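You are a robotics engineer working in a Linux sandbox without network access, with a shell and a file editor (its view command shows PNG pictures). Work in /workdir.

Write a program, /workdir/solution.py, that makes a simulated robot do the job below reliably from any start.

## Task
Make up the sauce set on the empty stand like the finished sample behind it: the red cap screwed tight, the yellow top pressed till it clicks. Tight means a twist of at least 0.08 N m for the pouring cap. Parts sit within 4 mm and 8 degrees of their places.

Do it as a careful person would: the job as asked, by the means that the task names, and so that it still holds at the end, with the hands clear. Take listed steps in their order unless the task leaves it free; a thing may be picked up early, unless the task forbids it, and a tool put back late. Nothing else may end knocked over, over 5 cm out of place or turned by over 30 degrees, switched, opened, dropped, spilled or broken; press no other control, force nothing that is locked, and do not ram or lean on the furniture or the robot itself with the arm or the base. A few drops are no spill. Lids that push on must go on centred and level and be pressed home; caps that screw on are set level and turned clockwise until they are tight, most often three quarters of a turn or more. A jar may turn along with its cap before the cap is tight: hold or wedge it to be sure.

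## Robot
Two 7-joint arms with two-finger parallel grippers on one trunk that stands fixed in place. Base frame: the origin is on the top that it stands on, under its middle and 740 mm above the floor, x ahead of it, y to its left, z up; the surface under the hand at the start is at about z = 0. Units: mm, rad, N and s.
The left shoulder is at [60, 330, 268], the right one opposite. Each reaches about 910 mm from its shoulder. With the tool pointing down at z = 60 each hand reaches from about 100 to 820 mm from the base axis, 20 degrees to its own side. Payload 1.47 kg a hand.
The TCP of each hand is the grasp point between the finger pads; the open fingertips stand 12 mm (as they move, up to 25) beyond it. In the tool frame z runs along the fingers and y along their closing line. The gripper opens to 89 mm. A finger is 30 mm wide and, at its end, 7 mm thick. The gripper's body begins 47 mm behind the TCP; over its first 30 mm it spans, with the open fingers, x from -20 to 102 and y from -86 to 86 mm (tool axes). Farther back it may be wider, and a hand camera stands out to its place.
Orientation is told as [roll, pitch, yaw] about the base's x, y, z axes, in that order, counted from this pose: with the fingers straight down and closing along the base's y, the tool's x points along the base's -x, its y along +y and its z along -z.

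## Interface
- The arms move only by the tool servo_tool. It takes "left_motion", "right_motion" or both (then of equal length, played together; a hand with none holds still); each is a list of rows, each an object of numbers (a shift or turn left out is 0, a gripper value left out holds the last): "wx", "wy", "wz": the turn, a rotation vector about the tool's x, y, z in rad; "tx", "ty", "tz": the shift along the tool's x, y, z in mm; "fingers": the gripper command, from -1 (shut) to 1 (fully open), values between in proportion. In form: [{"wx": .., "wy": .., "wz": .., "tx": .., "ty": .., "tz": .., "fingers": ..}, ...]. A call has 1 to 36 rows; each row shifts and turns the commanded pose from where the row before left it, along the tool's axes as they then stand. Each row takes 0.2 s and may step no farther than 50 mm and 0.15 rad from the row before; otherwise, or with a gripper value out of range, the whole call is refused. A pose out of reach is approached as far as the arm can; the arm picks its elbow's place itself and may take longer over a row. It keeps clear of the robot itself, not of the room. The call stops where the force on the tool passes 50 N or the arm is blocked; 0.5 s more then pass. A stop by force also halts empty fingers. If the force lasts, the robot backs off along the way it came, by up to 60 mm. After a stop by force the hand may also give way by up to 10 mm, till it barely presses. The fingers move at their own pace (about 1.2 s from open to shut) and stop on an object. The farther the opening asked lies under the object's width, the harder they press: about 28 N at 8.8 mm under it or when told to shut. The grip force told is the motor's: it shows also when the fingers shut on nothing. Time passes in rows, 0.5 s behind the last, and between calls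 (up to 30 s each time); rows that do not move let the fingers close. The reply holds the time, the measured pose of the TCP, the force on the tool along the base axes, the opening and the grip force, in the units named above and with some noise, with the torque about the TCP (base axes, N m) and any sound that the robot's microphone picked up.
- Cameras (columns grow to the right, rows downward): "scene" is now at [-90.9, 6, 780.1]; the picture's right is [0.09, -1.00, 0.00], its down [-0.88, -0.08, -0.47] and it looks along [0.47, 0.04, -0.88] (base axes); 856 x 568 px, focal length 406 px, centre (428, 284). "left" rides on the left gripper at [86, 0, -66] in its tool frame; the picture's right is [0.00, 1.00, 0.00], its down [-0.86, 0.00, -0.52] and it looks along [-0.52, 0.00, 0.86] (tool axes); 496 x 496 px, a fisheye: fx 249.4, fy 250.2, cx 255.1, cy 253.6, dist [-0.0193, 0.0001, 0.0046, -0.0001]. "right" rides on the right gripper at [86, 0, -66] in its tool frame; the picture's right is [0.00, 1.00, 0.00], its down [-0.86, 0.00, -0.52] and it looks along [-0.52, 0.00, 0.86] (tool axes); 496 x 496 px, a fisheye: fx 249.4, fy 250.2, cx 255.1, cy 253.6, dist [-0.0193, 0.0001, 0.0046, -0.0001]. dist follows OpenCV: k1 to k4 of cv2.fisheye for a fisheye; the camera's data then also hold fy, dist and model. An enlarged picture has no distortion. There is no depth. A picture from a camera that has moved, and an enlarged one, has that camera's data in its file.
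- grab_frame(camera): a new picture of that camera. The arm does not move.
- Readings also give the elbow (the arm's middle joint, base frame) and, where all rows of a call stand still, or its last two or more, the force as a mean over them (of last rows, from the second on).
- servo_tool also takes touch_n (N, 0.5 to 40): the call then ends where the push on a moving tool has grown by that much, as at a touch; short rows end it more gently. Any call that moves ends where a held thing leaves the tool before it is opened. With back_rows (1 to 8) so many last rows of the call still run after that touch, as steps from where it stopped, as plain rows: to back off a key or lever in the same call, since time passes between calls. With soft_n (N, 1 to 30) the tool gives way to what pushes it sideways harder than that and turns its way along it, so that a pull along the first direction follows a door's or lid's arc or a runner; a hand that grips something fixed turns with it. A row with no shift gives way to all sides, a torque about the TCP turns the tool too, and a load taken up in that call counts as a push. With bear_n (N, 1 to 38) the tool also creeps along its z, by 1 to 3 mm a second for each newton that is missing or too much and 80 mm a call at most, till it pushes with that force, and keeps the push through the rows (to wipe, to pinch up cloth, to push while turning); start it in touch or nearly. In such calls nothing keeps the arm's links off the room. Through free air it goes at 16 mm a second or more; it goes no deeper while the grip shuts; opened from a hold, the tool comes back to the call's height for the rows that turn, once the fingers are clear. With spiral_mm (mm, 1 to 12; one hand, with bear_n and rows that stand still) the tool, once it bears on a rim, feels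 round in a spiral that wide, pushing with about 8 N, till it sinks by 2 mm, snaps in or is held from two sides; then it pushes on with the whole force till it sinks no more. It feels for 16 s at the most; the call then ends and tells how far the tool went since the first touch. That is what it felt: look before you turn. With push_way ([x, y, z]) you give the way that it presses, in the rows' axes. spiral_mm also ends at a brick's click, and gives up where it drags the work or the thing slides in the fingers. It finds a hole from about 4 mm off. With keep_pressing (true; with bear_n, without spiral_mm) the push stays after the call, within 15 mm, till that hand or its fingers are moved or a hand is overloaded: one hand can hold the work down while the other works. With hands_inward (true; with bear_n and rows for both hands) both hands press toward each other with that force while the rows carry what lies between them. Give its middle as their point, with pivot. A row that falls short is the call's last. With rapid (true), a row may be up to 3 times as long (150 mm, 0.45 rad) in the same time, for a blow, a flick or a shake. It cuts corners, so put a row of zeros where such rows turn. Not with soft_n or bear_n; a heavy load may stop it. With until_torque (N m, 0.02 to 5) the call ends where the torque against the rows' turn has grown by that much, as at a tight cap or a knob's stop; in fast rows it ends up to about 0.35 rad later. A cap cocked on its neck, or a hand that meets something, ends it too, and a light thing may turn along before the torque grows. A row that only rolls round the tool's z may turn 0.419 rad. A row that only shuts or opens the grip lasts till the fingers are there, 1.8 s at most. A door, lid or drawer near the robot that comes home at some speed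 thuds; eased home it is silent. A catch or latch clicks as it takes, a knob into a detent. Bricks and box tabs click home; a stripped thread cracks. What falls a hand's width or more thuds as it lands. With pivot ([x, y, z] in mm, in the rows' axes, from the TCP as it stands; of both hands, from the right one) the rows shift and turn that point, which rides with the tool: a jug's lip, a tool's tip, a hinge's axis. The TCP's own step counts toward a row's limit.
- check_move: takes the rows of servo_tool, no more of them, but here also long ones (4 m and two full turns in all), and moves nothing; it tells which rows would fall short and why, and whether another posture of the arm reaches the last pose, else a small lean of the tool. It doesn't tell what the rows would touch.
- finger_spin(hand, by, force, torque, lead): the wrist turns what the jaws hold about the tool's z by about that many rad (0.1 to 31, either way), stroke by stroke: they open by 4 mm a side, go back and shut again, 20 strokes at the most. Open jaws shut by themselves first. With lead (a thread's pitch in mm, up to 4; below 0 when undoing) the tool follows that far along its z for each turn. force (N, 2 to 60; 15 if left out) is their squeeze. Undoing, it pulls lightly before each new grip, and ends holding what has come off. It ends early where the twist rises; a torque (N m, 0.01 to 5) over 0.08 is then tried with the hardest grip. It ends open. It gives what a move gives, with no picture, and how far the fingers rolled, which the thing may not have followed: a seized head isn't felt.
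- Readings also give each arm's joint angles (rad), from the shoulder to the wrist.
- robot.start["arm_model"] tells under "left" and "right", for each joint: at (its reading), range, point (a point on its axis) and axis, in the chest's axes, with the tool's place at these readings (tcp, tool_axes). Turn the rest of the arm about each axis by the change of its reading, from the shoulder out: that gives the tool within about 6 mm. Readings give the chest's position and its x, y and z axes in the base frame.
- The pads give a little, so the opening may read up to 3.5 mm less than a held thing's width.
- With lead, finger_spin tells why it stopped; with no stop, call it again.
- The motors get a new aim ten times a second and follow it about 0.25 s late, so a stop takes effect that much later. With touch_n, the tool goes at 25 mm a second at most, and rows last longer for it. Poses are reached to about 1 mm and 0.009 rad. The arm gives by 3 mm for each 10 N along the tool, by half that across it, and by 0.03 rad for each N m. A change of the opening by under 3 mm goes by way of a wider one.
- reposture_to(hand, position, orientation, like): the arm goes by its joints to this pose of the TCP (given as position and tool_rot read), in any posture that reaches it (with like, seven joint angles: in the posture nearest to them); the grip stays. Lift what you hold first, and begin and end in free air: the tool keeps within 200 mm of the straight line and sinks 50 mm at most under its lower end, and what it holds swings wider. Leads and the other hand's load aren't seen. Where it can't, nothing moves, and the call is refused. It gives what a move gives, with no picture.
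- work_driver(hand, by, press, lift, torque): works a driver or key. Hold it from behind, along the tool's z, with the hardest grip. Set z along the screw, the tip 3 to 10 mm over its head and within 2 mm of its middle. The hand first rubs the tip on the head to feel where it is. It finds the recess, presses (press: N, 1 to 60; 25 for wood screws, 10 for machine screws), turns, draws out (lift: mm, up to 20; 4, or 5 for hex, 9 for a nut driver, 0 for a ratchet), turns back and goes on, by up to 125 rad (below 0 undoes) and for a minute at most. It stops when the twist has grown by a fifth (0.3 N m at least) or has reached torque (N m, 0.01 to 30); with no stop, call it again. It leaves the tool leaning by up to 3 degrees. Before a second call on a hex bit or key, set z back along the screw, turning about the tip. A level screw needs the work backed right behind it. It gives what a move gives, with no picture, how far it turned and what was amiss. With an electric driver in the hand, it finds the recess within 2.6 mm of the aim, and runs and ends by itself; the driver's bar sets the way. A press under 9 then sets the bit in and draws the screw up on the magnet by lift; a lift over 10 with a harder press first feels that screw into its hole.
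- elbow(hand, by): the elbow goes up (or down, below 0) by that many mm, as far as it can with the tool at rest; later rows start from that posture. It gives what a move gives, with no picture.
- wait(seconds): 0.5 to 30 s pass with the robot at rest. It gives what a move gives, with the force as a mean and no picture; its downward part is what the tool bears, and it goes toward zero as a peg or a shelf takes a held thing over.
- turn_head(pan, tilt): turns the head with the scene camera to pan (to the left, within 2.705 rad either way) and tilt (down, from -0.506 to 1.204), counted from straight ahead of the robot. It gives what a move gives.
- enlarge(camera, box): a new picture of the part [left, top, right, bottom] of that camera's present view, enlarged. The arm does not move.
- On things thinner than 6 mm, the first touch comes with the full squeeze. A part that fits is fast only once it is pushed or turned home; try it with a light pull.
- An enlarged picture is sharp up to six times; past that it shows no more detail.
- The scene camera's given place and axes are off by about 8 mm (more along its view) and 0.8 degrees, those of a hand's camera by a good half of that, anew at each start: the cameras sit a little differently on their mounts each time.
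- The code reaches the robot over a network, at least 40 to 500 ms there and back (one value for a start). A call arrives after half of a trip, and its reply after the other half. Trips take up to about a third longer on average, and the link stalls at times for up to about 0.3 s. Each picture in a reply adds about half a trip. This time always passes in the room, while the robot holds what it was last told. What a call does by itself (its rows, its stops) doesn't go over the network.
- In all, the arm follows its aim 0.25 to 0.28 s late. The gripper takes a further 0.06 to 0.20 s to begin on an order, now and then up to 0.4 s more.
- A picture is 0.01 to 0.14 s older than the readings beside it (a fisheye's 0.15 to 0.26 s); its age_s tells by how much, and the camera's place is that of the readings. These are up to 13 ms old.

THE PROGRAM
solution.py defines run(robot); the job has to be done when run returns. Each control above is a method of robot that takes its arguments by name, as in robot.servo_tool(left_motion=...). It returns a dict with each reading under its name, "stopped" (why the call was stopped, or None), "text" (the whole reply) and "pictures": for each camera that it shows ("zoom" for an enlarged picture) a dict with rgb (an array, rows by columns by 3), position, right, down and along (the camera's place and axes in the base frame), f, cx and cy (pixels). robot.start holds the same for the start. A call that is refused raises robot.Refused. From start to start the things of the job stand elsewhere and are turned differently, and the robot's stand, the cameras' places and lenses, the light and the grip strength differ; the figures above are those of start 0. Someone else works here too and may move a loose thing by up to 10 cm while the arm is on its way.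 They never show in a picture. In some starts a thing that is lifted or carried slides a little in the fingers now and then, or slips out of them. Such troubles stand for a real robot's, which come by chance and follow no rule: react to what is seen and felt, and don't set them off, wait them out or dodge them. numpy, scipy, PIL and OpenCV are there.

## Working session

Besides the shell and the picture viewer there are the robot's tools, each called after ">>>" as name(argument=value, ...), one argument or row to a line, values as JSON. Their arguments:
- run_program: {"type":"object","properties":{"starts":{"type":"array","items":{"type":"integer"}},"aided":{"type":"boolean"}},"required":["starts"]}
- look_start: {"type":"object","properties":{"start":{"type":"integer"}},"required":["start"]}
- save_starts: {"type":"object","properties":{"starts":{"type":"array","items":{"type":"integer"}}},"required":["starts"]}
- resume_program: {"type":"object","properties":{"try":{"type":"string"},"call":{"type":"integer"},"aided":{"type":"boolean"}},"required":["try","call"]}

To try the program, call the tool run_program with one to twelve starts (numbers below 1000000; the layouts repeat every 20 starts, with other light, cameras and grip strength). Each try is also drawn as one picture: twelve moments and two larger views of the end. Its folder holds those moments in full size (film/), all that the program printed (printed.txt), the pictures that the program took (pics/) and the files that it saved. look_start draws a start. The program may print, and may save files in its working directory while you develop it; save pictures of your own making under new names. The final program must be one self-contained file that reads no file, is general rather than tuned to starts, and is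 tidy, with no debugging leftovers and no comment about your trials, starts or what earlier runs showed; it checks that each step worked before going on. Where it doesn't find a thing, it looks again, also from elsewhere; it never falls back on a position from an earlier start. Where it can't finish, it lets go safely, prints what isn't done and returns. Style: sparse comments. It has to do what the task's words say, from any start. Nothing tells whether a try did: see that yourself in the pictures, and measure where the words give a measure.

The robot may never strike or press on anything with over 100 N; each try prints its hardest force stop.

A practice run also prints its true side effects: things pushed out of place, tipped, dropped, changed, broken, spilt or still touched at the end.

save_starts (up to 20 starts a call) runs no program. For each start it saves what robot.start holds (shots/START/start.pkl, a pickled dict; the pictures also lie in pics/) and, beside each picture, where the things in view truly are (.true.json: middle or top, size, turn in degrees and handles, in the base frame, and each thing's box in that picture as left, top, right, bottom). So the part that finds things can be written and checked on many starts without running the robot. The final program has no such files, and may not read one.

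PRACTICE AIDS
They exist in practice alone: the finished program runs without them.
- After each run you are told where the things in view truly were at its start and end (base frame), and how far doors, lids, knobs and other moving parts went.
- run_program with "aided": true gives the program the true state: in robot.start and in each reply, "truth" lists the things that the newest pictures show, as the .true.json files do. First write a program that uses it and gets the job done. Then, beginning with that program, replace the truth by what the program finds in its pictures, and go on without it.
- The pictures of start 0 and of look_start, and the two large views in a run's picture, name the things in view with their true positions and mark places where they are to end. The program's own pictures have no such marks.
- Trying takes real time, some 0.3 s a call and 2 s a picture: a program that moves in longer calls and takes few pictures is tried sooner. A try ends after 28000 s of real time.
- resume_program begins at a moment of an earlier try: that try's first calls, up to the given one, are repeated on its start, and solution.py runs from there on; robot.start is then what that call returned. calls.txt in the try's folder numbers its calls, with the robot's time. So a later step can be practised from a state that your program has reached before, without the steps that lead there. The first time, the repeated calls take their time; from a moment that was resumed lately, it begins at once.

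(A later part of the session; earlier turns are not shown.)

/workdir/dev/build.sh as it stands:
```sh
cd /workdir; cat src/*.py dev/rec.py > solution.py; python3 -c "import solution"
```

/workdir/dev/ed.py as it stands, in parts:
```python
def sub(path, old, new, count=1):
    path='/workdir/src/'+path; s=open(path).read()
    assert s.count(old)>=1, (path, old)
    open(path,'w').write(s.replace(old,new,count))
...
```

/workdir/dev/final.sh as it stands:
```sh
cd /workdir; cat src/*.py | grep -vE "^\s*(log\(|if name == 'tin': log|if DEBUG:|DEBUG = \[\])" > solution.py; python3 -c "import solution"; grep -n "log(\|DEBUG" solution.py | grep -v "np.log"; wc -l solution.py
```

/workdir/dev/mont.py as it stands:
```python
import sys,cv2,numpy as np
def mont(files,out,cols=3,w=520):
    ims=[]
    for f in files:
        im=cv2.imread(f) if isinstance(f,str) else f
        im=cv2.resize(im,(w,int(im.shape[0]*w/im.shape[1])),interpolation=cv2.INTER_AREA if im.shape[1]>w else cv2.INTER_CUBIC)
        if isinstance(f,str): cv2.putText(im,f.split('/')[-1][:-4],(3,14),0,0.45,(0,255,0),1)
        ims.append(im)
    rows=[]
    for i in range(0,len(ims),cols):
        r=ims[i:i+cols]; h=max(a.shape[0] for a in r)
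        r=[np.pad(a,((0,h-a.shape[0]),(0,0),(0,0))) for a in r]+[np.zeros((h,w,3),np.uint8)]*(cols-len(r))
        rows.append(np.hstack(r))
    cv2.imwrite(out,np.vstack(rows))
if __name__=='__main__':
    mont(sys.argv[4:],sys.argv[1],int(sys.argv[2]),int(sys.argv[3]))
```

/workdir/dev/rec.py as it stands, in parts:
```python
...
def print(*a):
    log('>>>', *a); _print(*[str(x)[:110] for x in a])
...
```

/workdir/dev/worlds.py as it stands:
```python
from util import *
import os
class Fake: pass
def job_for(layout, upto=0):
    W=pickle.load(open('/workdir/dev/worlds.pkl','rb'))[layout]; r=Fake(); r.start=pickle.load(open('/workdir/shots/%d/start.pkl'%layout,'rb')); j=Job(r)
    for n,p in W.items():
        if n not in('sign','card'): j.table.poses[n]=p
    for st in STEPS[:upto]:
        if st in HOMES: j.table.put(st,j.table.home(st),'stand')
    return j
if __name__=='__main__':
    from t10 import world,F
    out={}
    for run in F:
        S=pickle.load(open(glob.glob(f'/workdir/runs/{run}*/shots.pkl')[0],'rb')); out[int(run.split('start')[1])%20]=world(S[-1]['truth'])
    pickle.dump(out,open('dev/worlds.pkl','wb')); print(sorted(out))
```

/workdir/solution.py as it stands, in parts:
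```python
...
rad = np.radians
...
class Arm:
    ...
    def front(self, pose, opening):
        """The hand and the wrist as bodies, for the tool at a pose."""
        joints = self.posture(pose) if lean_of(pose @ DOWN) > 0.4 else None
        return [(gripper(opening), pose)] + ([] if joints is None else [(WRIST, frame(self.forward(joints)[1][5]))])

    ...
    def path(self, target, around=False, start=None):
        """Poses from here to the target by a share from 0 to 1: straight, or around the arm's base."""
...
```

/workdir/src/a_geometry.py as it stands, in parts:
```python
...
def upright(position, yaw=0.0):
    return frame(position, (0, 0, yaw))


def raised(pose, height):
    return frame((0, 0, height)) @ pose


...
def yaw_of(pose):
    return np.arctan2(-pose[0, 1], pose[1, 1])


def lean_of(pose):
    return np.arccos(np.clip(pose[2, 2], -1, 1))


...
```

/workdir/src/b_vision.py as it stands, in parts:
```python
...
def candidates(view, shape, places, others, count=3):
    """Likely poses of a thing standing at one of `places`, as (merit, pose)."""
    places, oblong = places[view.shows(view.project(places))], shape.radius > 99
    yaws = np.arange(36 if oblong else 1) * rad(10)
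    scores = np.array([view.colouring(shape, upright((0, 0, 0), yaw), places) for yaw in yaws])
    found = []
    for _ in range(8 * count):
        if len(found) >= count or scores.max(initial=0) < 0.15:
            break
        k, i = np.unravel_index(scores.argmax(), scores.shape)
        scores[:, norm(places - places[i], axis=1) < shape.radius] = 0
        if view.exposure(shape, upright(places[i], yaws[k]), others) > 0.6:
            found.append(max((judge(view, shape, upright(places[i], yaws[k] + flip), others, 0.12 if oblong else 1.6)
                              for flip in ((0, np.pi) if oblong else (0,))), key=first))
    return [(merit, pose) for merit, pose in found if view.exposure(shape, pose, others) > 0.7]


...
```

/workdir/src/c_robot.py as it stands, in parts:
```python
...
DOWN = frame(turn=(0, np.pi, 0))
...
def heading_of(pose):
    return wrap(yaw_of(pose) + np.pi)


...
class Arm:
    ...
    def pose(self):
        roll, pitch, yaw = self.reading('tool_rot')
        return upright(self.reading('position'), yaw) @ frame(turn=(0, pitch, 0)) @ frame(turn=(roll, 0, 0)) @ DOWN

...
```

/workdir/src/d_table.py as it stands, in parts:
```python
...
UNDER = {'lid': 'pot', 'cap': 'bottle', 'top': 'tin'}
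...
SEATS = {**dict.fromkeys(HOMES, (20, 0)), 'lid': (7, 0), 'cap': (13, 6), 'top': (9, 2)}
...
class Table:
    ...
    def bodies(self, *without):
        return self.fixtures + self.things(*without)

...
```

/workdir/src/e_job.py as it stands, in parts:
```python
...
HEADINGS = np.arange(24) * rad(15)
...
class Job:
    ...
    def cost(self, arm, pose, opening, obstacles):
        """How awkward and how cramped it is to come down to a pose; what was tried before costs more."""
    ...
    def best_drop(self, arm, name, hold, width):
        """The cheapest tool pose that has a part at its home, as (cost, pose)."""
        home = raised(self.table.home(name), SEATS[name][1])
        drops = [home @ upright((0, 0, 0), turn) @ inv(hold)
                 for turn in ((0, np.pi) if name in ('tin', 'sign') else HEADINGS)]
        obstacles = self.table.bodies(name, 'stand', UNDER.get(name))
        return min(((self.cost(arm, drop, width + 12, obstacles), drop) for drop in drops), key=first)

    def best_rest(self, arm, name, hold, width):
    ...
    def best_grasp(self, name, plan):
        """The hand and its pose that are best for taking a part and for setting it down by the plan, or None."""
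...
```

View /workdir/dev/m.png

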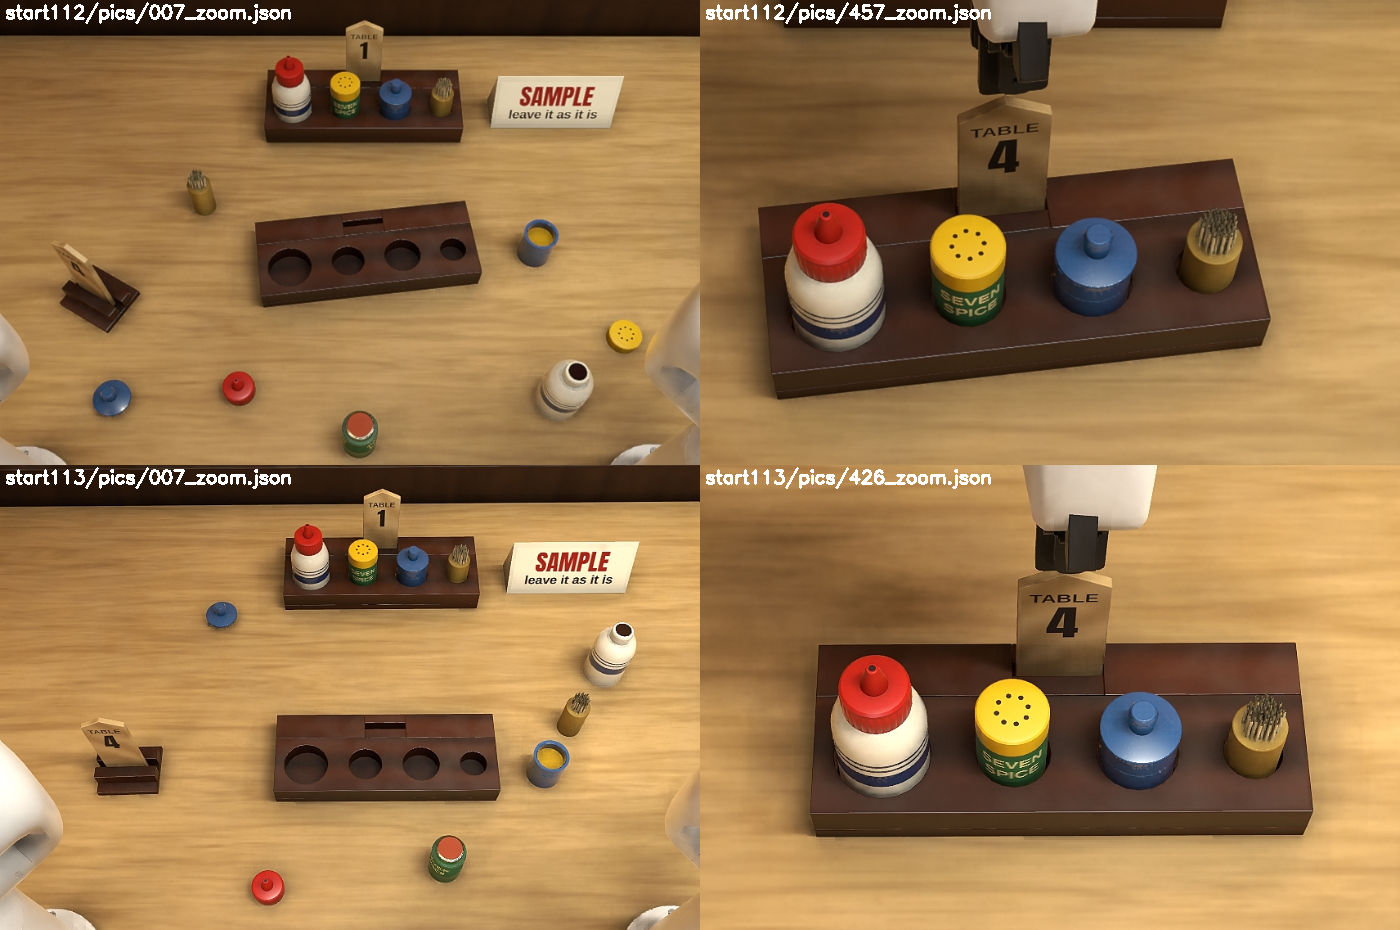

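```bash
cd /workdir && export OMP_NUM_THREADS=1 OPENBLAS_NUM_THREADS=1 && cat > dev/r2.py <<'E'
from r1 import *
import util
def run(j,tag):
    out=[]
    for turns in ((0,),(np.pi,)):
        def plan(arm,name,hold,width):
            home = raised(j.table.home(name), SEATS[name][1])
            drops = [home @ upright((0, 0, 0), turn) @ inv(hold) for turn in turns]
            obstacles = j.table.bodies(name, 'stand', UNDER.get(name))
            return min(((j.cost(arm, drop, width + 12, obstacles), drop) for drop in drops), key=first)
        L=[]; util.log=lambda *a:L.append(a)
        c=j.best_grasp('sign',plan)
        if c:
            d=plan(c[0],'sign',inv(c[1])@j.table.pose('sign'),6)
            out.append('%.1f (drop %.1f) %s h%4d->%4d tilt %.2f'%(L[-1][2],d[0],c[0].side,np.degrees(heading_of(c[1])),np.degrees(heading_of(d[1])),lean_of(c[1]@DOWN)))
        else: out.append('NONE')
    print(tag,round(np.degrees(yaw_of(j.table.pose('sign')))),round(np.degrees(yaw_of(j.table.pose('stand')))),' | '.join(out),flush=True)
for k in range(20): run(job_for(k,9),k)
E
python3 dev/r2.py
```

```text
0 -68 -84 4.1 (drop 1.9) left h -68-> -84 tilt 0.00 | 4.0 (drop 1.9) left h 111-> -84 tilt 0.00
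1 -87 -104 3.8 (drop 1.9) left h -86->-104 tilt 0.00 | 3.8 (drop 1.9) left h  93->-104 tilt 0.00
2 -93 -93 3.7 (drop 2.5) left h -93-> -93 tilt 0.00 | 3.7 (drop 2.5) left h  86-> -93 tilt 0.00
3 -93 -90 4.8 (drop 3.0) left h -93-> -90 tilt 0.00 | 4.8 (drop 3.0) left h  86-> -90 tilt 0.00
4 -118 -87 7.2 (drop 3.4) left h-117-> -86 tilt 0.24 | 6.7 (drop 3.0) left h  61-> -86 tilt 0.24
5 -77 171 5.5 (drop 4.8) left h -77-> 171 tilt 0.00 | 5.2 (drop 4.5) left h -77->  -9 tilt 0.00
6 -114 -93 3.2 (drop 2.5) left h-114-> -93 tilt 0.00 | 3.2 (drop 2.5) left h  65-> -93 tilt 0.00
7 -86 -90 3.9 (drop 1.9) left h -86-> -90 tilt 0.00 | 3.9 (drop 1.9) left h  93-> -90 tilt 0.00
8 -53 -86 10.2 (drop 1.7) left h -52-> -86 tilt 0.96 | 10.3 (drop 1.7) left h 126-> -86 tilt 0.96
9 -92 -85 3.0 (drop 2.3) left h -91-> -85 tilt 0.00 | 3.0 (drop 2.3) left h  87-> -85 tilt 0.00
10 -124 -101 2.6 (drop 1.9) left h-124->-101 tilt 0.00 | 2.6 (drop 1.9) left h  55->-101 tilt 0.00
11 -71 -91 3.4 (drop 2.7) left h -71-> -90 tilt 0.00 | 3.6 (drop 2.7) left h 108-> -91 tilt 0.00
12 -121 -83 3.6 (drop 2.6) left h-121-> -83 tilt 0.00 | 3.6 (drop 2.6) left h  58-> -83 tilt 0.00
13 -89 -90 3.9 (drop 2.6) left h -89-> -90 tilt 0.00 | 3.9 (drop 2.6) left h  90-> -90 tilt 0.00
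14 -127 -91 3.5 (drop 2.7) left h  52->  88 tilt 0.00 | 2.6 (drop 1.9) left h  52-> -91 tilt 0.00
15 -65 -91 4.9 (drop 4.2) left h -65-> -90 tilt 0.00 | 5.6 (drop 1.9) right h -65->  88 tilt 0.00
16 -92 -100 2.9 (drop 1.9) left h -91-> -99 tilt 0.00 | 2.9 (drop 1.9) left h  87-> -99 tilt 0.00
17 -79 -87 2.6 (drop 1.9) left h -78-> -86 tilt 0.00 | 2.6 (drop 1.9) left h 100-> -86 tilt 0.00
18 -76 -91 3.7 (drop 2.2) left h -75-> -90 tilt 0.00 | 3.7 (drop 2.2) left h 104-> -91 tilt 0.00
19 -93 -89 4.4 (drop 3.6) left h -93-> -89 tilt 0.00 | 4.4 (drop 3.6) left h  86-> -89 tilt 0.00
```

```bash
cd /workdir && export OMP_NUM_THREADS=1 OPENBLAS_NUM_THREADS=1 && python3 - <<'E'
import sys; sys.path.insert(0,'dev')
from ed import *
sub('b_vision.py', "yaws = np.arange(36 if oblong else 1) * rad(10)", "yaws = np.arange(36 if oblong else 1) * rad(10) - np.pi / 2")
sub('e_job.py', '''        """The cheapest tool pose that has a part at its home, as (cost, pose)."""
        home = raised(self.table.home(name), SEATS[name][1])
        drops = [home @ upright((0, 0, 0), turn) @ inv(hold)
                 for turn in ((0, np.pi) if name in ('tin', 'sign') else HEADINGS)]
        obstacles = self.table.bodies(name, 'stand', UNDER.get(name))
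        return min(((self.cost(arm, drop, width + 12, obstacles), drop) for drop in drops), key=first)
''', '''        """The cheapest tool pose that has a part at its home, as (cost, pose); the sign should keep its front."""
        home = raised(self.table.home(name), SEATS[name][1])
        drops = [(3 * turn * (name == 'sign'), home @ upright((0, 0, 0), turn) @ inv(hold))
                 for turn in ((0, np.pi) if name in ('tin', 'sign') else HEADINGS)]
        obstacles = self.table.bodies(name, 'stand', UNDER.get(name))
        return min(((extra + self.cost(arm, drop, width + 12, obstacles), drop) for extra, drop in drops), key=first)
''')
E
sh dev/final.sh; awk 'length>120 {print FILENAME": "FNR": "length}' solution.py; md5sum solution.py; cp solution.py dev/final_v2.py
cat > dev/verify.py <<'E'
"""usage: verify.py < pasted 'truly, at the end' lines"""
import sys,re,numpy as np
H={'sauce bottle':(-92,-16,54),'spice tin':(-24,-16,41),'mustard pot':(40,-16,33),'toothpick pot':(100,-16,43),'table number sign':(0,34,68),'mustard pot lid':(40,-16,63),'pouring cap':(-92,-16,101),'shaker top':(-24,-16,69)}
for l in sys.stdin:
    s,*v=l.split(); v=np.array(v,float); st=v[:3]; a=np.radians(st[2]); R=np.array([[np.cos(a),-np.sin(a)],[np.sin(a),np.cos(a)]])
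    P=v[3:3+24].reshape(8,3); d=[np.linalg.norm(np.r_[st[:2]+R@h[:2],h[2]]-p) for h,p in zip(H.values(),P)]
    print(s,'worst %.1f mm'%max(d),'tin turn %d'%((v[27]-st[2]-90+90)%180-90),'sign turn %d'%((v[28]-st[2]+180)%360-180))
E
```

```text
1770 solution.py
025f49077876335a7eefc7a833df2b3f  solution.py
```

>>> run_program(
  starts=[124,125,126,127,128,129,130,131,132,133,134,135],
)

```text
start 124: the program ran to its end; ended at 720 s after 412 calls; force stops 0; side effects: none; picture: runs/034_start124/film.png
truly, at the start (base frame, mm): sauce stand middle [279.0, -58.0, 15.0], turned -87.0 degrees; sauce bottle middle [399.0, -140.0, 44.0], turned -52.0 degrees; spice tin middle [396.0, -20.0, 31.0], turned 126.0 degrees; mustard pot middle [217.0, -257.0, 23.0], turned 91.0 degrees; toothpick pot middle [396.0, 130.0, 33.0], turned 129.0 degrees; table number sign middle [228.0, 290.0, 66.0], turned -118.0 degrees; mustard pot lid middle [132.0, 30.0, 14.0], turned 101.0 degrees; pouring cap middle [376.0, 74.0, 17.0], turned -84.0 degrees; shaker top middle [311.0, -311.0, 7.0], turned 68.0 degrees; sample pouring cap middle [564.0, 62.0, 101.0], turned -90.0 degrees; sample toothpick pot middle [564.0, -130.0, 43.0], turned -90.0 degrees; sample card middle [580.0, -280.0, 35.0], turned -90.0 degrees; sample mustard pot lid middle [564.0, -70.0, 63.0], turned -90.0 degrees; sample shaker top middle [564.0, -6.0, 69.0], turned 0.0 degrees; sample sauce bottle middle [564.0, 62.0, 54.0], turned -90.0 degrees; sample mustard pot middle [564.0, -70.0, 33.0], turned -90.0 degrees
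truly, at the end (base frame, mm): sauce stand middle [279.0, -58.0, 15.0], turned -87.0 degrees; sauce bottle middle [257.0, 33.0, 54.0], turned 40.0 degrees; spice tin middle [262.0, -35.0, 41.0], turned 2.0 degrees; mustard pot middle [264.0, -99.0, 33.0], turned -11.0 degrees; toothpick pot middle [266.0, -159.0, 43.0], turned 147.0 degrees; table number sign middle [313.0, -57.0, 68.0], turned -87.0 degrees; mustard pot lid middle [264.0, -98.0, 63.0], turned 163.0 degrees; pouring cap middle [257.0, 33.0, 101.0], turned -171.0 degrees; shaker top middle [262.0, -35.0, 69.0], turned -95.0 degrees; sign holder middle [228.0, 290.0, 12.0], turned -117.0 degrees
The sauce set is made up.

start 125: the program ran to its end; ended at 682 s after 411 calls; force stops 0; side effects: none; picture: runs/034_start125/film.png
truly, at the start (base frame, mm): sauce stand middle [300.0, -70.0, 15.0], turned 171.0 degrees; sauce bottle middle [72.0, -208.0, 44.0], turned 79.0 degrees; spice tin middle [206.0, 297.0, 31.0], turned -126.0 degrees; mustard pot middle [343.0, -283.0, 23.0], turned 106.0 degrees; toothpick pot middle [394.0, 61.0, 33.0], turned -68.0 degrees; table number sign middle [290.0, 209.0, 66.0], turned -77.0 degrees; mustard pot lid middle [296.0, 86.0, 14.0], turned 59.0 degrees; pouring cap middle [90.0, 25.0, 17.0], turned -52.0 degrees; shaker top middle [321.0, -202.0, 7.0], turned -157.0 degrees; sample pouring cap middle [514.0, 62.0, 101.0], turned -90.0 degrees; sample sauce bottle middle [514.0, 62.0, 54.0], turned -90.0 degrees; sample shaker top middle [514.0, -6.0, 69.0], turned 0.0 degrees; sign holder middle [290.0, 209.0, 12.0], turned -77.0 degrees; sample mustard pot lid middle [514.0, -70.0, 63.0], turned -90.0 degrees; sample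 spice tin middle [514.0, -6.0, 41.0], turned 0.0 degrees; sample toothpick pot middle [514.0, -130.0, 43.0], turned -90.0 degrees
truly, at the end (base frame, mm): sauce stand middle [300.0, -69.0, 15.0], turned 171.0 degrees; sauce bottle middle [392.0, -69.0, 54.0], turned -21.0 degrees; spice tin middle [326.0, -57.0, 41.0], turned -100.0 degrees; mustard pot middle [263.0, -48.0, 33.0], turned -22.0 degrees; toothpick pot middle [204.0, -39.0, 43.0], turned -108.0 degrees; table number sign middle [294.0, -102.0, 68.0], turned 171.0 degrees; mustard pot lid middle [262.0, -48.0, 63.0], turned 139.0 degrees; pouring cap middle [392.0, -69.0, 101.0], turned -92.0 degrees; shaker top middle [326.0, -57.0, 70.0], turned -75.0 degrees
The sauce set is made up.

start 126: the program ran to its end; ended at 704 s after 474 calls; force stops 0; side effects: none; picture: runs/034_start126/film.png
truly, at the start (base frame, mm): sauce stand middle [283.0, -21.0, 15.0], turned -93.0 degrees; sauce bottle middle [442.0, -112.0, 44.0], turned 137.0 degrees; spice tin middle [187.0, 342.0, 31.0], turned -136.0 degrees; mustard pot middle [113.0, -212.0, 23.0], turned 65.0 degrees; toothpick pot middle [434.0, 27.0, 33.0], turned 49.0 degrees; table number sign middle [394.0, 194.0, 66.0], turned -114.0 degrees; mustard pot lid middle [136.0, -131.0, 14.0], turned 98.0 degrees; pouring cap middle [307.0, 209.0, 17.0], turned -84.0 degrees; shaker top middle [399.0, -404.0, 7.0], turned -158.0 degrees; sample toothpick pot middle [564.0, -130.0, 43.0], turned -90.0 degrees; sample card middle [580.0, -280.0, 35.0], turned -90.0 degrees; sample pouring cap middle [564.0, 62.0, 101.0], turned -90.0 degrees; sample mustard pot lid middle [564.0, -70.0, 63.0], turned -90.0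 degrees; sign holder middle [394.0, 194.0, 12.0], turned -114.0 degrees; sample mustard pot middle [564.0, -70.0, 33.0], turned -90.0 degrees; sample shaker top middle [564.0, -6.0, 69.0], turned 0.0 degrees
truly, at the end (base frame, mm): sauce stand middle [284.0, -21.0, 15.0], turned -93.0 degrees; sauce bottle middle [272.0, 72.0, 54.0], turned 64.0 degrees; spice tin middle [270.0, 3.0, 41.0], turned 177.0 degrees; mustard pot middle [266.0, -60.0, 33.0], turned -72.0 degrees; toothpick pot middle [263.0, -119.0, 43.0], turned -13.0 degrees; table number sign middle [318.0, -22.0, 68.0], turned -93.0 degrees; mustard pot lid middle [267.0, -59.0, 63.0], turned 125.0 degrees; pouring cap middle [272.0, 72.0, 101.0], turned -104.0 degrees; shaker top middle [270.0, 3.0, 69.0], turned -70.0 degrees
Trouble: stopped in row 1 (right hand): the held thing left the tool; the commanded pose is now the measured one.
The sauce set is made up.

start 127: the program ran to its end; ended at 832 s after 490 calls; force stops 0; side effects: none; picture: runs/034_start127/film.png
truly, at the start (base frame, mm): sauce stand middle [311.0, -2.0, 15.0], turned -90.0 degrees; sauce bottle middle [74.0, -111.0, 44.0], turned 108.0 degrees; spice tin middle [344.0, 287.0, 31.0], turned 108.0 degrees; mustard pot middle [420.0, -73.0, 23.0], turned 55.0 degrees; toothpick pot middle [473.0, 187.0, 33.0], turned -64.0 degrees; table number sign middle [247.0, 233.0, 66.0], turned -86.0 degrees; mustard pot lid middle [366.0, 184.0, 14.0], turned 26.0 degrees; pouring cap middle [203.0, 107.0, 17.0], turned -71.0 degrees; shaker top middle [274.0, -271.0, 7.0], turned 80.0 degrees; sample pouring cap middle [564.0, 62.0, 101.0], turned -90.0 degrees; sign holder middle [247.0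, 233.0, 12.0], turned -86.0 degrees; sample shaker top middle [564.0, -6.0, 69.0], turned 0.0 degrees; sample sauce bottle middle [564.0, 62.0, 54.0], turned -90.0 degrees; sample mustard pot lid middle [564.0, -70.0, 63.0], turned -90.0 degrees; sample spice tin middle [564.0, -6.0, 41.0], turned 0.0 degrees; sample toothpick pot middle [564.0, -130.0, 43.0], turned -90.0 degrees
truly, at the end (base frame, mm): sauce stand middle [311.0, -1.0, 15.0], turned -90.0 degrees; sauce bottle middle [295.0, 92.0, 54.0], turned -148.0 degrees; spice tin middle [296.0, 24.0, 41.0], turned 2.0 degrees; mustard pot middle [295.0, -41.0, 33.0], turned 145.0 degrees; toothpick pot middle [294.0, -100.0, 43.0], turned -19.0 degrees; table number sign middle [343.0, -1.0, 68.0], turned -90.0 degrees; mustard pot lid middle [294.0, -41.0, 63.0], turned -149.0 degrees; pouring cap middle [294.0, 92.0, 101.0], turned 18.0 degrees; shaker top middle [296.0, 24.0, 70.0], turned -144.0 degrees
Trouble: the table sign is not where it was.
The sauce set is made up.

start 128: the program ran to its end; ended at 795 s after 404 calls; force stops 0; side effects: none; picture: runs/034_start128/film.png
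truly, at the start (base frame, mm): sauce stand middle [262.0, 43.0, 15.0], turned -86.0 degrees; sauce bottle middle [366.0, -95.0, 44.0], turned -98.0 degrees; spice tin middle [467.0, 249.0, 31.0], turned 18.0 degrees; mustard pot middle [153.0, 146.0, 23.0], turned -97.0 degrees; toothpick pot middle [409.0, 28.0, 33.0], turned 176.0 degrees; table number sign middle [157.0, 405.0, 66.0], turned -53.0 degrees; mustard pot lid middle [287.0, 304.0, 14.0], turned 101.0 degrees; pouring cap middle [205.0, 233.0, 17.0], turned 142.0 degrees; shaker top middle [191.0, -143.0, 7.0], turned -120.0 degrees; sample pouring cap middle [514.0, 162.0, 101.0], turned -90.0 degrees; sample mustard pot lid middle [514.0, 30.0, 63.0], turned -90.0 degrees; sample toothpick pot middle [514.0, -30.0, 43.0], turned -90.0 degrees; sample shaker top middle [514.0, 94.0, 69.0], turned 0.0 degrees; sample mustard pot middle [514.0, 30.0, 33.0], turned -90.0 degrees; sample table number sign middle [564.0, 70.0, 68.0], turned -90.0 degrees; sample sauce bottle middle [514.0, 162.0, 54.0], turned -90.0 degrees
truly, at the end (base frame, mm): sauce stand middle [262.0, 43.0, 15.0], turned -86.0 degrees; sauce bottle middle [239.0, 135.0, 54.0], turned -5.0 degrees; spice tin middle [244.0, 65.0, 41.0], turned 4.0 degrees; mustard pot middle [249.0, 1.0, 33.0], turned -153.0 degrees; toothpick pot middle [254.0, -58.0, 43.0], turned 106.0 degrees; table number sign middle [296.0, 46.0, 68.0], turned -86.0 degrees; mustard pot lid middle [248.0, 2.0, 63.0], turned 134.0 degrees; pouring cap middle [239.0, 135.0, 101.0], turned 85.0 degrees; shaker top middle [244.0, 65.0, 69.0], turned -116.0 degrees; sign holder middle [157.0, 405.0, 12.0], turned -53.0 degrees; divider middle [40.0, -890.0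, 36.0], turned -90.0 degrees
Trouble: the left arm fell short.
The sauce set is made up.

start 129: the program ran to its end; ended at 678 s after 436 calls; force stops 0; side effects: none; picture: runs/034_start129/film.png
truly, at the start (base frame, mm): sauce stand middle [298.0, -18.0, 15.0], turned -85.0 degrees; sauce bottle middle [472.0, -46.0, 44.0], turned 2.0 degrees; spice tin middle [263.0, 338.0, 31.0], turned -165.0 degrees; mustard pot middle [432.0, 59.0, 23.0], turned -8.0 degrees; toothpick pot middle [185.0, -400.0, 33.0], turned -111.0 degrees; table number sign middle [384.0, 262.0, 66.0], turned -92.0 degrees; mustard pot lid middle [430.0, 168.0, 14.0], turned 71.0 degrees; pouring cap middle [232.0, 168.0, 17.0], turned -118.0 degrees; shaker top middle [424.0, -137.0, 7.0], turned -157.0 degrees; sample pouring cap middle [564.0, 62.0, 101.0], turned -90.0 degrees; sample sauce bottle middle [564.0, 62.0, 54.0], turned -90.0 degrees; sample shaker top middle [564.0, -6.0, 69.0], turned 0.0 degrees; sign holder middle [384.0, 262.0, 12.0], turned -92.0 degrees; sample toothpick pot middle [564.0, -130.0, 43.0], turned -90.0 degrees; sample spice tin middle [564.0, -6.0, 41.0], turned 0.0 degrees; sample card middle [580.0, -280.0, 35.0], turned -90.0 degrees
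truly, at the end (base frame, mm): sauce stand middle [298.0, -17.0, 15.0], turned -85.0 degrees; sauce bottle middle [272.0, 74.0, 54.0], turned 82.0 degrees; spice tin middle [281.0, 5.0, 41.0], turned -175.0 degrees; mustard pot middle [286.0, -57.0, 33.0], turned -78.0 degrees; toothpick pot middle [291.0, -117.0, 43.0], turned -165.0 degrees; table number sign middle [333.0, -15.0, 68.0], turned -85.0 degrees; mustard pot lid middle [286.0, -57.0, 63.0], turned -104.0 degrees; pouring cap middle [272.0, 74.0, 101.0], turned 83.0 degrees; shaker top middle [281.0, 5.0, 69.0], turned -32.0 degrees
Trouble: the spice tin is not where it was.
The sauce set is made up.

start 130: the program ran to its end; ended at 735 s after 427 calls; force stops 0; side effects: none; picture: runs/034_start130/film.png
truly, at the start (base frame, mm): sauce stand middle [318.0, 39.0, 15.0], turned -101.0 degrees; sauce bottle middle [168.0, 56.0, 44.0], turned 162.0 degrees; spice tin middle [407.0, 222.0, 31.0], turned 74.0 degrees; mustard pot middle [107.0, -211.0, 23.0], turned 79.0 degrees; toothpick pot middle [379.0, -210.0, 33.0], turned -79.0 degrees; table number sign middle [317.0, 308.0, 66.0], turned -124.0 degrees; mustard pot lid middle [175.0, 140.0, 14.0], turned 143.0 degrees; pouring cap middle [204.0, 209.0, 17.0], turned -71.0 degrees; shaker top middle [382.0, -272.0, 7.0], turned -11.0 degrees; sample toothpick pot middle [564.0, -80.0, 43.0], turned -90.0 degrees; sample mustard pot lid middle [564.0, -20.0, 63.0], turned -90.0 degrees; sample card middle [580.0, -230.0, 35.0], turned -90.0 degrees; sample pouring cap middle [564.0, 112.0, 101.0], turned -90.0 degrees; sample mustard pot middle [564.0, -20.0, 33.0], turned -90.0 degrees; sample shaker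 top middle [564.0, 44.0, 69.0], turned 0.0 degrees; sample table number sign middle [614.0, 20.0, 68.0], turned -90.0 degrees
truly, at the end (base frame, mm): sauce stand middle [318.0, 39.0, 15.0], turned -101.0 degrees; sauce bottle middle [320.0, 134.0, 54.0], turned -13.0 degrees; spice tin middle [307.0, 66.0, 41.0], turned 169.0 degrees; mustard pot middle [294.0, 2.0, 33.0], turned -82.0 degrees; toothpick pot middle [283.0, -56.0, 43.0], turned 90.0 degrees; table number sign middle [351.0, 33.0, 68.0], turned -101.0 degrees; mustard pot lid middle [294.0, 1.0, 63.0], turned -19.0 degrees; pouring cap middle [320.0, 134.0, 101.0], turned -82.0 degrees; shaker top middle [307.0, 66.0, 70.0], turned 97.0 degrees; sign holder middle [317.0, 308.0, 12.0], turned -124.0 degrees
The sauce set is made up.

start 131: the program ran to its end; ended at 639 s after 430 calls; force stops 0; side effects: none; picture: runs/034_start131/film.png
truly, at the start (base frame, mm): sauce stand middle [302.0, -30.0, 15.0], turned -91.0 degrees; sauce bottle middle [106.0, -75.0, 44.0], turned -164.0 degrees; spice tin middle [269.0, 216.0, 31.0], turned 174.0 degrees; mustard pot middle [112.0, -160.0, 23.0], turned -102.0 degrees; toothpick pot middle [387.0, -152.0, 33.0], turned 103.0 degrees; table number sign middle [388.0, 232.0, 66.0], turned -71.0 degrees; mustard pot lid middle [415.0, 86.0, 14.0], turned -32.0 degrees; pouring cap middle [169.0, 71.0, 17.0], turned 20.0 degrees; shaker top middle [208.0, -123.0, 7.0], turned -3.0 degrees; sample pouring cap middle [564.0, 62.0, 101.0], turned -90.0 degrees; sign holder middle [388.0, 232.0, 12.0], turned -71.0 degrees; sample sauce bottle middle [564.0, 62.0, 54.0], turned -90.0 degrees; sample shaker top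 middle [564.0, -6.0, 69.0], turned 0.0 degrees; sample spice tin middle [564.0, -6.0, 41.0], turned 0.0 degrees; sample table number sign middle [614.0, -30.0, 68.0], turned -90.0 degrees; sample mustard pot lid middle [564.0, -70.0, 63.0], turned -90.0 degrees
truly, at the end (base frame, mm): sauce stand middle [302.0, -31.0, 15.0], turned -91.0 degrees; sauce bottle middle [287.0, 62.0, 54.0], turned -77.0 degrees; spice tin middle [287.0, -6.0, 41.0], turned 179.0 degrees; mustard pot middle [286.0, -71.0, 33.0], turned 107.0 degrees; toothpick pot middle [283.0, -131.0, 43.0], turned -169.0 degrees; table number sign middle [337.0, -31.0, 68.0], turned -91.0 degrees; mustard pot lid middle [286.0, -71.0, 63.0], turned -153.0 degrees; pouring cap middle [287.0, 62.0, 101.0], turned 107.0 degrees; shaker top middle [287.0, -6.0, 69.0], turned -94.0 degrees
The sauce set is made up.

start 132: the program ran to its end; ended at 926 s after 580 calls; force stops 0; side effects: none; picture: runs/034_start132/film.png
truly, at the start (base frame, mm): sauce stand middle [354.0, -31.0, 15.0], turned -83.0 degrees; sauce bottle middle [175.0, -237.0, 44.0], turned -13.0 degrees; spice tin middle [129.0, -20.0, 31.0], turned -102.0 degrees; mustard pot middle [361.0, -234.0, 23.0], turned 129.0 degrees; toothpick pot middle [430.0, 170.0, 33.0], turned 63.0 degrees; table number sign middle [300.0, 280.0, 66.0], turned -121.0 degrees; mustard pot lid middle [176.0, 248.0, 14.0], turned -175.0 degrees; pouring cap middle [186.0, 111.0, 17.0], turned -92.0 degrees; shaker top middle [248.0, -323.0, 7.0], turned -138.0 degrees; sample pouring cap middle [564.0, 62.0, 101.0], turned -90.0 degrees; sample sauce bottle middle [564.0, 62.0, 54.0], turned -90.0 degrees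; sample shaker top middle [564.0, -6.0, 69.0], turned 0.0 degrees; sample spice tin middle [564.0, -6.0, 41.0], turned 0.0 degrees; sign holder middle [300.0, 280.0, 12.0], turned -121.0 degrees; sample table number sign middle [614.0, -30.0, 68.0], turned -90.0 degrees; sample mustard pot lid middle [564.0, -70.0, 63.0], turned -90.0 degrees
truly, at the end (base frame, mm): sauce stand middle [354.0, -30.0, 15.0], turned -83.0 degrees; sauce bottle middle [327.0, 60.0, 54.0], turned 62.0 degrees; spice tin middle [335.0, -7.0, 41.0], turned 7.0 degrees; mustard pot middle [344.0, -72.0, 33.0], turned 120.0 degrees; toothpick pot middle [351.0, -132.0, 43.0], turned -49.0 degrees; table number sign middle [387.0, -27.0, 68.0], turned -83.0 degrees; mustard pot lid middle [345.0, -73.0, 63.0], turned 177.0 degrees; pouring cap middle [327.0, 60.0, 101.0], turned 151.0 degrees; shaker top middle [335.0, -7.0, 69.0], turned -40.0 degrees; sign holder middle [300.0, 280.0, 12.0], turned -121.0 degrees
Trouble: stopped in row 9 (right hand): the held thing left the tool; the commanded pose is now the measured one.
Trouble: the sauce bottle is not where it was.
Trouble: stopped in row 7 (left hand): the held thing left the tool; the commanded pose is now the measured one.
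The sauce set is made up.

start 133: the program ran to its end; ended at 659 s after 384 calls; force stops 0; side effects: none; picture: runs/034_start133/film.png
truly, at the start (base frame, mm): sauce stand middle [300.0, -30.0, 15.0], turned -90.0 degrees; sauce bottle middle [428.0, -308.0, 44.0], turned 39.0 degrees; spice tin middle [170.0, -93.0, 31.0], turned -55.0 degrees; mustard pot middle [285.0, -216.0, 23.0], turned 40.0 degrees; toothpick pot middle [348.0, -254.0, 33.0], turned -13.0 degrees; table number sign middle [290.0, 272.0, 66.0], turned -89.0 degrees; mustard pot lid middle [517.0, 180.0, 14.0], turned 55.0 degrees; pouring cap middle [145.0, 101.0, 17.0], turned 85.0 degrees; shaker top middle [238.0, -385.0, 7.0], turned 175.0 degrees; sample pouring cap middle [564.0, 62.0, 101.0], turned -90.0 degrees; sample shaker top middle [564.0, -6.0, 69.0], turned 0.0 degrees; sample sauce bottle middle [564.0, 62.0, 54.0], turned -90.0 degrees; sample spice tin middle [564.0, -6.0, 41.0], turned 0.0 degrees; sample table number sign middle [614.0, -30.0, 68.0], turned -90.0 degrees; sample mustard pot lid middle [564.0, -70.0, 63.0], turned -90.0 degrees; sample mustard pot middle [564.0, -70.0, 33.0], turned -90.0 degrees
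truly, at the end (base frame, mm): sauce stand middle [300.0, -30.0, 15.0], turned -90.0 degrees; sauce bottle middle [284.0, 62.0, 54.0], turned 128.0 degrees; spice tin middle [285.0, -5.0, 41.0], turned 0.0 degrees; mustard pot middle [285.0, -69.0, 33.0], turned -155.0 degrees; toothpick pot middle [284.0, -130.0, 43.0], turned -57.0 degrees; table number sign middle [333.0, -30.0, 68.0], turned -90.0 degrees; mustard pot lid middle [284.0, -69.0, 63.0], turned -125.0 degrees; pouring cap middle [284.0, 62.0, 101.0], turned 174.0 degrees; shaker top middle [285.0, -5.0, 69.0], turned -80.0 degrees
The sauce set is made up.

start 134: the program ran to its end; ended at 696 s after 427 calls; force stops 0; side effects: none; picture: runs/034_start134/film.png
truly, at the start (base frame, mm): sauce stand middle [289.0, 66.0, 15.0], turned -91.0 degrees; sauce bottle middle [265.0, -176.0, 44.0], turned -22.0 degrees; spice tin middle [137.0, 204.0, 31.0], turned -148.0 degrees; mustard pot middle [412.0, 3.0, 23.0], turned -170.0 degrees; toothpick pot middle [477.0, -85.0, 33.0], turned -161.0 degrees; table number sign middle [351.0, 367.0, 66.0], turned -127.0 degrees; mustard pot lid middle [161.0, 68.0, 14.0], turned 148.0 degrees; pouring cap middle [356.0, 249.0, 17.0], turned 52.0 degrees; shaker top middle [252.0, -269.0, 7.0], turned 4.0 degrees; sample pouring cap middle [564.0, 162.0, 101.0], turned -90.0 degrees; sample toothpick pot middle [564.0, -30.0, 43.0], turned -90.0 degrees; sample shaker top middle [564.0, 94.0, 69.0], turned 0.0 degrees; sample mustard pot lid middle [564.0, 30.0, 63.0], turned -90.0 degrees; sample sauce bottle middle [564.0, 162.0, 54.0], turned -90.0 degrees; sample card middle [580.0, -180.0, 35.0], turned -90.0 degrees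; sample mustard pot middle [564.0, 30.0, 33.0], turned -90.0 degrees
truly, at the end (base frame, mm): sauce stand middle [289.0, 65.0, 15.0], turned -91.0 degrees; sauce bottle middle [273.0, 157.0, 54.0], turned -143.0 degrees; spice tin middle [273.0, 90.0, 41.0], turned 178.0 degrees; mustard pot middle [272.0, 26.0, 33.0], turned 114.0 degrees; toothpick pot middle [271.0, -35.0, 43.0], turned -72.0 degrees; table number sign middle [323.0, 65.0, 68.0], turned -91.0 degrees; mustard pot lid middle [272.0, 25.0, 63.0], turned 12.0 degrees; pouring cap middle [273.0, 157.0, 101.0], turned -99.0 degrees; shaker top middle [273.0, 90.0, 69.0], turned 76.0 degrees; sign holder middle [351.0, 367.0, 12.0], turned -127.0 degrees; divider middle [90.0, -890.0, 36.0], turned -90.0 degrees; divider holder middle [90.0, -890.0, 11.0], turned -90.0 degrees
Trouble: the spice tin is not where it was.
The sauce set is made up.

start 135: the program ran to its end; ended at 754 s after 431 calls; force stops 0; side effects: none; picture: runs/034_start135/film.png
truly, at the start (base frame, mm): sauce stand middle [308.0, -91.0, 15.0], turned -91.0 degrees; sauce bottle middle [200.0, -24.0, 44.0], turned 158.0 degrees; spice tin middle [293.0, 200.0, 31.0], turned 145.0 degrees; mustard pot middle [482.0, -223.0, 23.0], turned -166.0 degrees; toothpick pot middle [475.0, 47.0, 33.0], turned 82.0 degrees; table number sign middle [400.0, 117.0, 66.0], turned -65.0 degrees; mustard pot lid middle [405.0, -86.0, 14.0], turned -3.0 degrees; pouring cap middle [180.0, 55.0, 17.0], turned 13.0 degrees; shaker top middle [216.0, -201.0, 7.0], turned 94.0 degrees; sign holder middle [400.0, 117.0, 12.0], turned -65.0 degrees; sample pouring cap middle [564.0, 12.0, 101.0], turned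 -90.0 degrees; sample mustard pot lid middle [564.0, -120.0, 63.0], turned -90.0 degrees; sample sauce bottle middle [564.0, 12.0, 54.0], turned -90.0 degrees; sample shaker top middle [564.0, -56.0, 69.0], turned 0.0 degrees; sample toothpick pot middle [564.0, -180.0, 43.0], turned -90.0 degrees; sample mustard pot middle [564.0, -120.0, 33.0], turned -90.0 degrees
truly, at the end (base frame, mm): sauce stand middle [308.0, -90.0, 15.0], turned -91.0 degrees; sauce bottle middle [294.0, 2.0, 54.0], turned 96.0 degrees; spice tin middle [294.0, -66.0, 41.0], turned -1.0 degrees; mustard pot middle [291.0, -130.0, 33.0], turned -78.0 degrees; toothpick pot middle [289.0, -191.0, 43.0], turned -25.0 degrees; table number sign middle [343.0, -91.0, 68.0], turned -91.0 degrees; mustard pot lid middle [291.0, -129.0, 63.0], turned 85.0 degrees; pouring cap middle [294.0, 2.0, 101.0], turned -93.0 degrees; shaker top middle [294.0, -66.0, 69.0], turned -165.0 degrees
Trouble: the yellow top is not where it was.
The sauce set is made up.
```

```bash
cd /workdir && for d in runs/032_start1*; do echo "$(basename $d) $(grep -E ' press ' $d/log.txt | cut -c1-130 | tr '\n' '|') $(grep 'FINAL top' $d/log.txt | cut -c12-)"; done; grep -h "heard" runs/032_start100/log.txt | cut -c1-400; echo; awk '$2>520' runs/034_start128/calls.txt | awk '{printf "%s:%s:%s ", $1,$2,$4} END {print ""}'
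```

```text
032_start100  596.7 #381 press [ 0.55 -0.42 -1.63] [-0.2  0.6  0.7] snap|  FINAL top [ 0.42 -0.2   0.  ] turn 0.0 tilt 0
032_start101  602.9 #347 press [ 1.53  0.14 -1.66] [0.4 0.1 0.5] snap|  FINAL top [ 0.72 -0.16  0.  ] turn 0.0 tilt 0
032_start102  715.4 #414 press [ 1.06 -0.65 -1.76] [ 0.5 -0.4  1.1] snap|  FINAL top [-0.28  0.2   0.  ] turn 0.0 tilt 0
032_start103  602.1 #370 press [ 0.91 -0.38 -1.56] [-1.1  0.7  1.2] snap|  FINAL top [0. 1. 0.] turn 0.0 tilt 0
032_start104  599.7 #398 press [ 0.18 -0.44 -1.66] [-0.3 -0.5  2.3] snap|  FINAL top [0.23 0.87 0.  ] turn 0.0 tilt 0
032_start105  602.1 #381 press [ 1.32  0.96 -1.66] [-0.6 -0.5  1.1] snap|  FINAL top [ 0.79 -1.05  0.  ] turn 0.0 tilt 0
032_start106  788.1 #415 press [ 0.55  0.35 -1.38] [ 0.4 -0.1  0. ] snap|  FINAL top [-0.28 -1.8   0.  ] turn 0.0 tilt 0
032_start107  635.0 #386 press [-0.69  0.13 -1.53] [0.9 0.3 1.1] snap|  FINAL top [ 0. -1.  0.] turn 0.0 tilt 0
032_start108  688.7 #417 press [ 0.46  1.25 -1.56] [ 0.  -0.4  0.1] snap|  FINAL top [ 0.64 -0.83  0.  ] turn 0.0 tilt 0
032_start109  639.5 #347 press [ 1.2  -0.48 -1.66] [-0.6 -0.4  2.1] snap|  FINAL top [0.03 0.49 0.  ] turn 0.0 tilt 0
032_start110  552.1 #363 press [ 0.56 -0.28 -1.56] [-0.1 -0.3 -0.1] snap|  FINAL top [ 1.13 -0.61  0.  ] turn 0.0 tilt 0
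032_start111  606.7 #358 press [-0.7   0.9  -1.56] [-0.5  0.6  0.9] snap|  FINAL top [ 0.58 -0.28  0.  ] turn 0.0 tilt 0
 596.7 #381    REPLY servo_tool {'heard': 'snap'}

258:521.7:servo_tool 259:523.3:servo_tool 260:525.4:servo_tool 261:527.5:servo_tool 262:532.2:servo_tool 263:533.8:servo_tool 264:536.0:servo_tool 265:538.3:servo_tool 266:543.8:servo_tool 267:546.1:servo_tool 268:548.3:servo_tool 269:550.5:servo_tool 270:555.5:servo_tool 271:557.0:servo_tool 272:559.2:servo_tool 273:560.8:servo_tool 274:565.6:servo_tool 275:567.2:servo_tool 276:569.4:servo_tool 277:570.7:servo_tool 278:573.0:servo_tool 279:574.4:servo_tool 280:576.0:servo_tool 281:578.3:servo_tool 282:578.8:enlarge 283:579.6:check_move 284:582.0:servo_tool 285:585.2:reposture_to 286:587.1:servo_tool 287:588.7:servo_tool 288:589.1:check_move 289:591.5:servo_tool 290:592.0:check_move 291:594.3:servo_tool 292:597.5:reposture_to 293:599.2:servo_tool 294:604.3:reposture_to 295:606.1:servo_tool 296:606.5:grab_frame 297:607.4:check_move 298:609.8:servo_tool 299:610.2:grab_frame 300:611.0:enlarge 301:616.0:servo_tool 302:616.4:enlarge 303:618.1:servo_tool 304:620.7:servo_tool 305:621.2:enlarge 306:623.3:servo_tool 307:623.7:enlarge 308:626.4:servo_tool 309:627.8:servo_tool 310:630.8:servo_tool 311:631.2:grab_frame 312:631.9:enlarge 313:634.5:servo_tool 314:635.0:enlarge 315:637.3:servo_tool 316:638.7:servo_tool 317:640.0:servo_tool 318:641.4:servo_tool 319:644.9:servo_tool 320:646.4:servo_tool 321:648.6:servo_tool 322:649.0:enlarge 323:650.1:check_move 324:651.5:servo_tool 325:651.9:check_move 326:654.3:servo_tool 327:657.6:reposture_to 328:659.6:servo_tool 329:662.8:reposture_to 330:664.8:servo_tool 331:665.2:grab_frame 332:668.6:servo_tool 333:669.0:enlarge 334:671.5:servo_tool 335:673.6:servo_tool 336:675.0:servo_tool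 337:676.3:servo_tool 338:677.7:servo_tool 339:679.1:servo_tool 340:680.6:servo_tool 341:685.0:servo_tool 342:687.6:servo_tool 343:688.4:check_move 344:690.7:servo_tool 345:692.8:reposture_to 346:694.6:servo_tool 347:695.0:grab_frame 348:695.8:check_move 349:698.4:servo_tool 350:698.8:grab_frame 351:699.8:enlarge 352:701.4:servo_tool 353:701.9:enlarge 354:704.5:servo_tool 355:705.0:check_move 356:707.5:servo_tool 357:708.0:grab_frame 358:710.4:reposture_to 359:712.6:servo_tool 360:714.8:reposture_to 361:716.9:servo_tool 362:717.4:grab_frame 363:718.1:check_move 364:720.7:servo_tool 365:721.2:grab_frame 366:722.6:enlarge 367:724.3:servo_tool 368:724.8:enlarge 369:726.6:servo_tool 370:729.4:servo_tool 371:729.8:enlarge 372:731.6:servo_tool 373:733.6:servo_tool 374:734.1:enlarge 375:737.0:servo_tool 376:738.4:servo_tool 377:744.5:servo_tool 378:745.0:grab_frame 379:745.7:enlarge 380:748.7:servo_tool 381:749.1:enlarge 382:750.0:enlarge 383:753.0:servo_tool 384:758.1:servo_tool 385:760.0:servo_tool 386:762.3:servo_tool 387:762.8:enlarge 388:763.6:enlarge 389:764.9:check_move 390:767.3:servo_tool 391:771.8:reposture_to 392:774.0:servo_tool 393:774.4:grab_frame 394:776.6:servo_tool 395:777.0:enlarge 396:780.5:reposture_to 397:780.9:grab_frame 398:783.4:servo_tool 399:783.9:enlarge 400:787.3:reposture_to 401:787.7:grab_frame 402:790.2:servo_tool 403:790.7:enlarge 404:795.1:reposture_to 
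```

```bash
cd /workdir && cat dev/resume.py; awk '$1>335' runs/034_start125/calls.txt | awk '{printf "%s:%s:%s ", $1,$2,$4} END {print ""}'
```

```text
# resume.py RUN N [finished steps]: dev solution.py that takes up the state of an earlier try at call N
from util import *
import os
run,n=sys.argv[1],int(sys.argv[2])
S=pickle.load(open(f'runs/{run}/shots.pkl','rb')); p=[p for p in S if p['n']<=n][-1]; h=[p for p in S if p['hand']=='scene' and p['box'] is None][0]
st=pickle.load(open('shots/%d/start.pkl'%(int(run.split('start')[1])%20),'rb'))
state=dict(fix={k:v.tolist() for k,v in p['fix'].items()},poses={k:v.tolist() for k,v in p['poses'].items()},finished=sys.argv[3:],truth={k:v['centre'] for k,v in p['truth'].items()})
os.system('sh dev/build.sh')
open('solution.py','a').write('''
STATE=%r
_init2=Job.__init__
def _resumed(self,robot):
    _init2(self,robot); t=self.table; P={k:np.array(v) for k,v in STATE['poses'].items()}
    for a in self.arms: a.fix=np.array(STATE['fix'][a.side]); a.calibrated=True
    for k in ('stand','sample','holder'): t.poses[k]=P[k]
    for k in HOMES:
        if k not in P: t.lose(k,frame(STATE['truth'][TN[k]]))
        elif k=='sign' and apart(P[k],P['holder'])<5: pass
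        else: t.enter(k,P[k])
    self.finished=set(STATE['finished']); self.withdraw()
    self.head=Camera(self.rig.call('grab_frame', camera='scene')['pictures']['scene'])
Job.__init__=_resumed
_ainit=Arm.__init__
def _ainit2(self,rig,side):
    s=rig.robot.start
    if 'arm_model' not in s: raise SystemExit(str(list(s)))
    if side not in s.get('pictures',{}): s.setdefault('pictures',{})[side]=rig.robot.r.grab_frame(camera=side)['pictures'][side]
    _ainit(self,rig,side)
Arm.__init__=_ainit2
_enter=Table.enter
def _enter2(self,name,pose):
    t=REC[0].T.get(TN[name]); _enter(self,name,pose)
    if t and name not in self.riders: log('ENTER',name,'astray' if name in self.astray else 'standing',middle(name,pose),'err',middle(name,pose)-t['centre'],'lean',np.degrees(lean_of(pose)),'true',t['tilt'])
Table.enter=_enter2
'''%state)
336:565.5:check_move 337:566.6:servo_tool 338:566.7:check_move 339:568.8:servo_tool 340:573.1:reposture_to 341:574.3:servo_tool 342:574.5:grab_frame 343:577.4:servo_tool 344:577.5:enlarge 345:579.3:servo_tool 346:581.2:servo_tool 347:582.3:servo_tool 348:583.4:servo_tool 349:584.5:servo_tool 350:585.5:servo_tool 351:586.6:servo_tool 352:590.5:servo_tool 353:592.8:servo_tool 354:593.2:check_move 355:595.3:servo_tool 356:598.7:reposture_to 357:601.0:servo_tool 358:603.4:reposture_to 359:605.2:servo_tool 360:605.4:grab_frame 361:606.0:check_move 362:608.1:servo_tool 363:608.2:grab_frame 364:608.8:enlarge 365:610.0:servo_tool 366:610.2:enlarge 367:611.6:servo_tool 368:612.7:servo_tool 369:615.8:servo_tool 370:615.9:enlarge 371:617.8:servo_tool 372:618.0:enlarge 373:620.4:servo_tool 374:621.5:servo_tool 375:625.4:servo_tool 376:625.6:grab_frame 377:625.8:enlarge 378:630.9:servo_tool 379:631.0:enlarge 380:633.5:reposture_to 381:635.2:servo_tool 382:635.3:enlarge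 383:638.1:servo_tool 384:639.2:servo_tool 385:640.4:servo_tool 386:641.5:servo_tool 387:642.5:servo_tool 388:643.6:servo_tool 389:647.9:servo_tool 390:649.2:servo_tool 391:651.3:servo_tool 392:651.5:enlarge 393:651.9:enlarge 394:652.8:check_move 395:654.7:servo_tool 396:658.1:reposture_to 397:660.0:servo_tool 398:663.1:reposture_to 399:664.6:servo_tool 400:664.8:grab_frame 401:666.7:servo_tool 402:666.9:enlarge 403:669.9:reposture_to 404:670.1:grab_frame 405:672.1:servo_tool 406:672.3:enlarge 407:675.3:reposture_to 408:675.4:grab_frame 409:677.3:servo_tool 410:677.5:enlarge 411:681.6:reposture_to 
```

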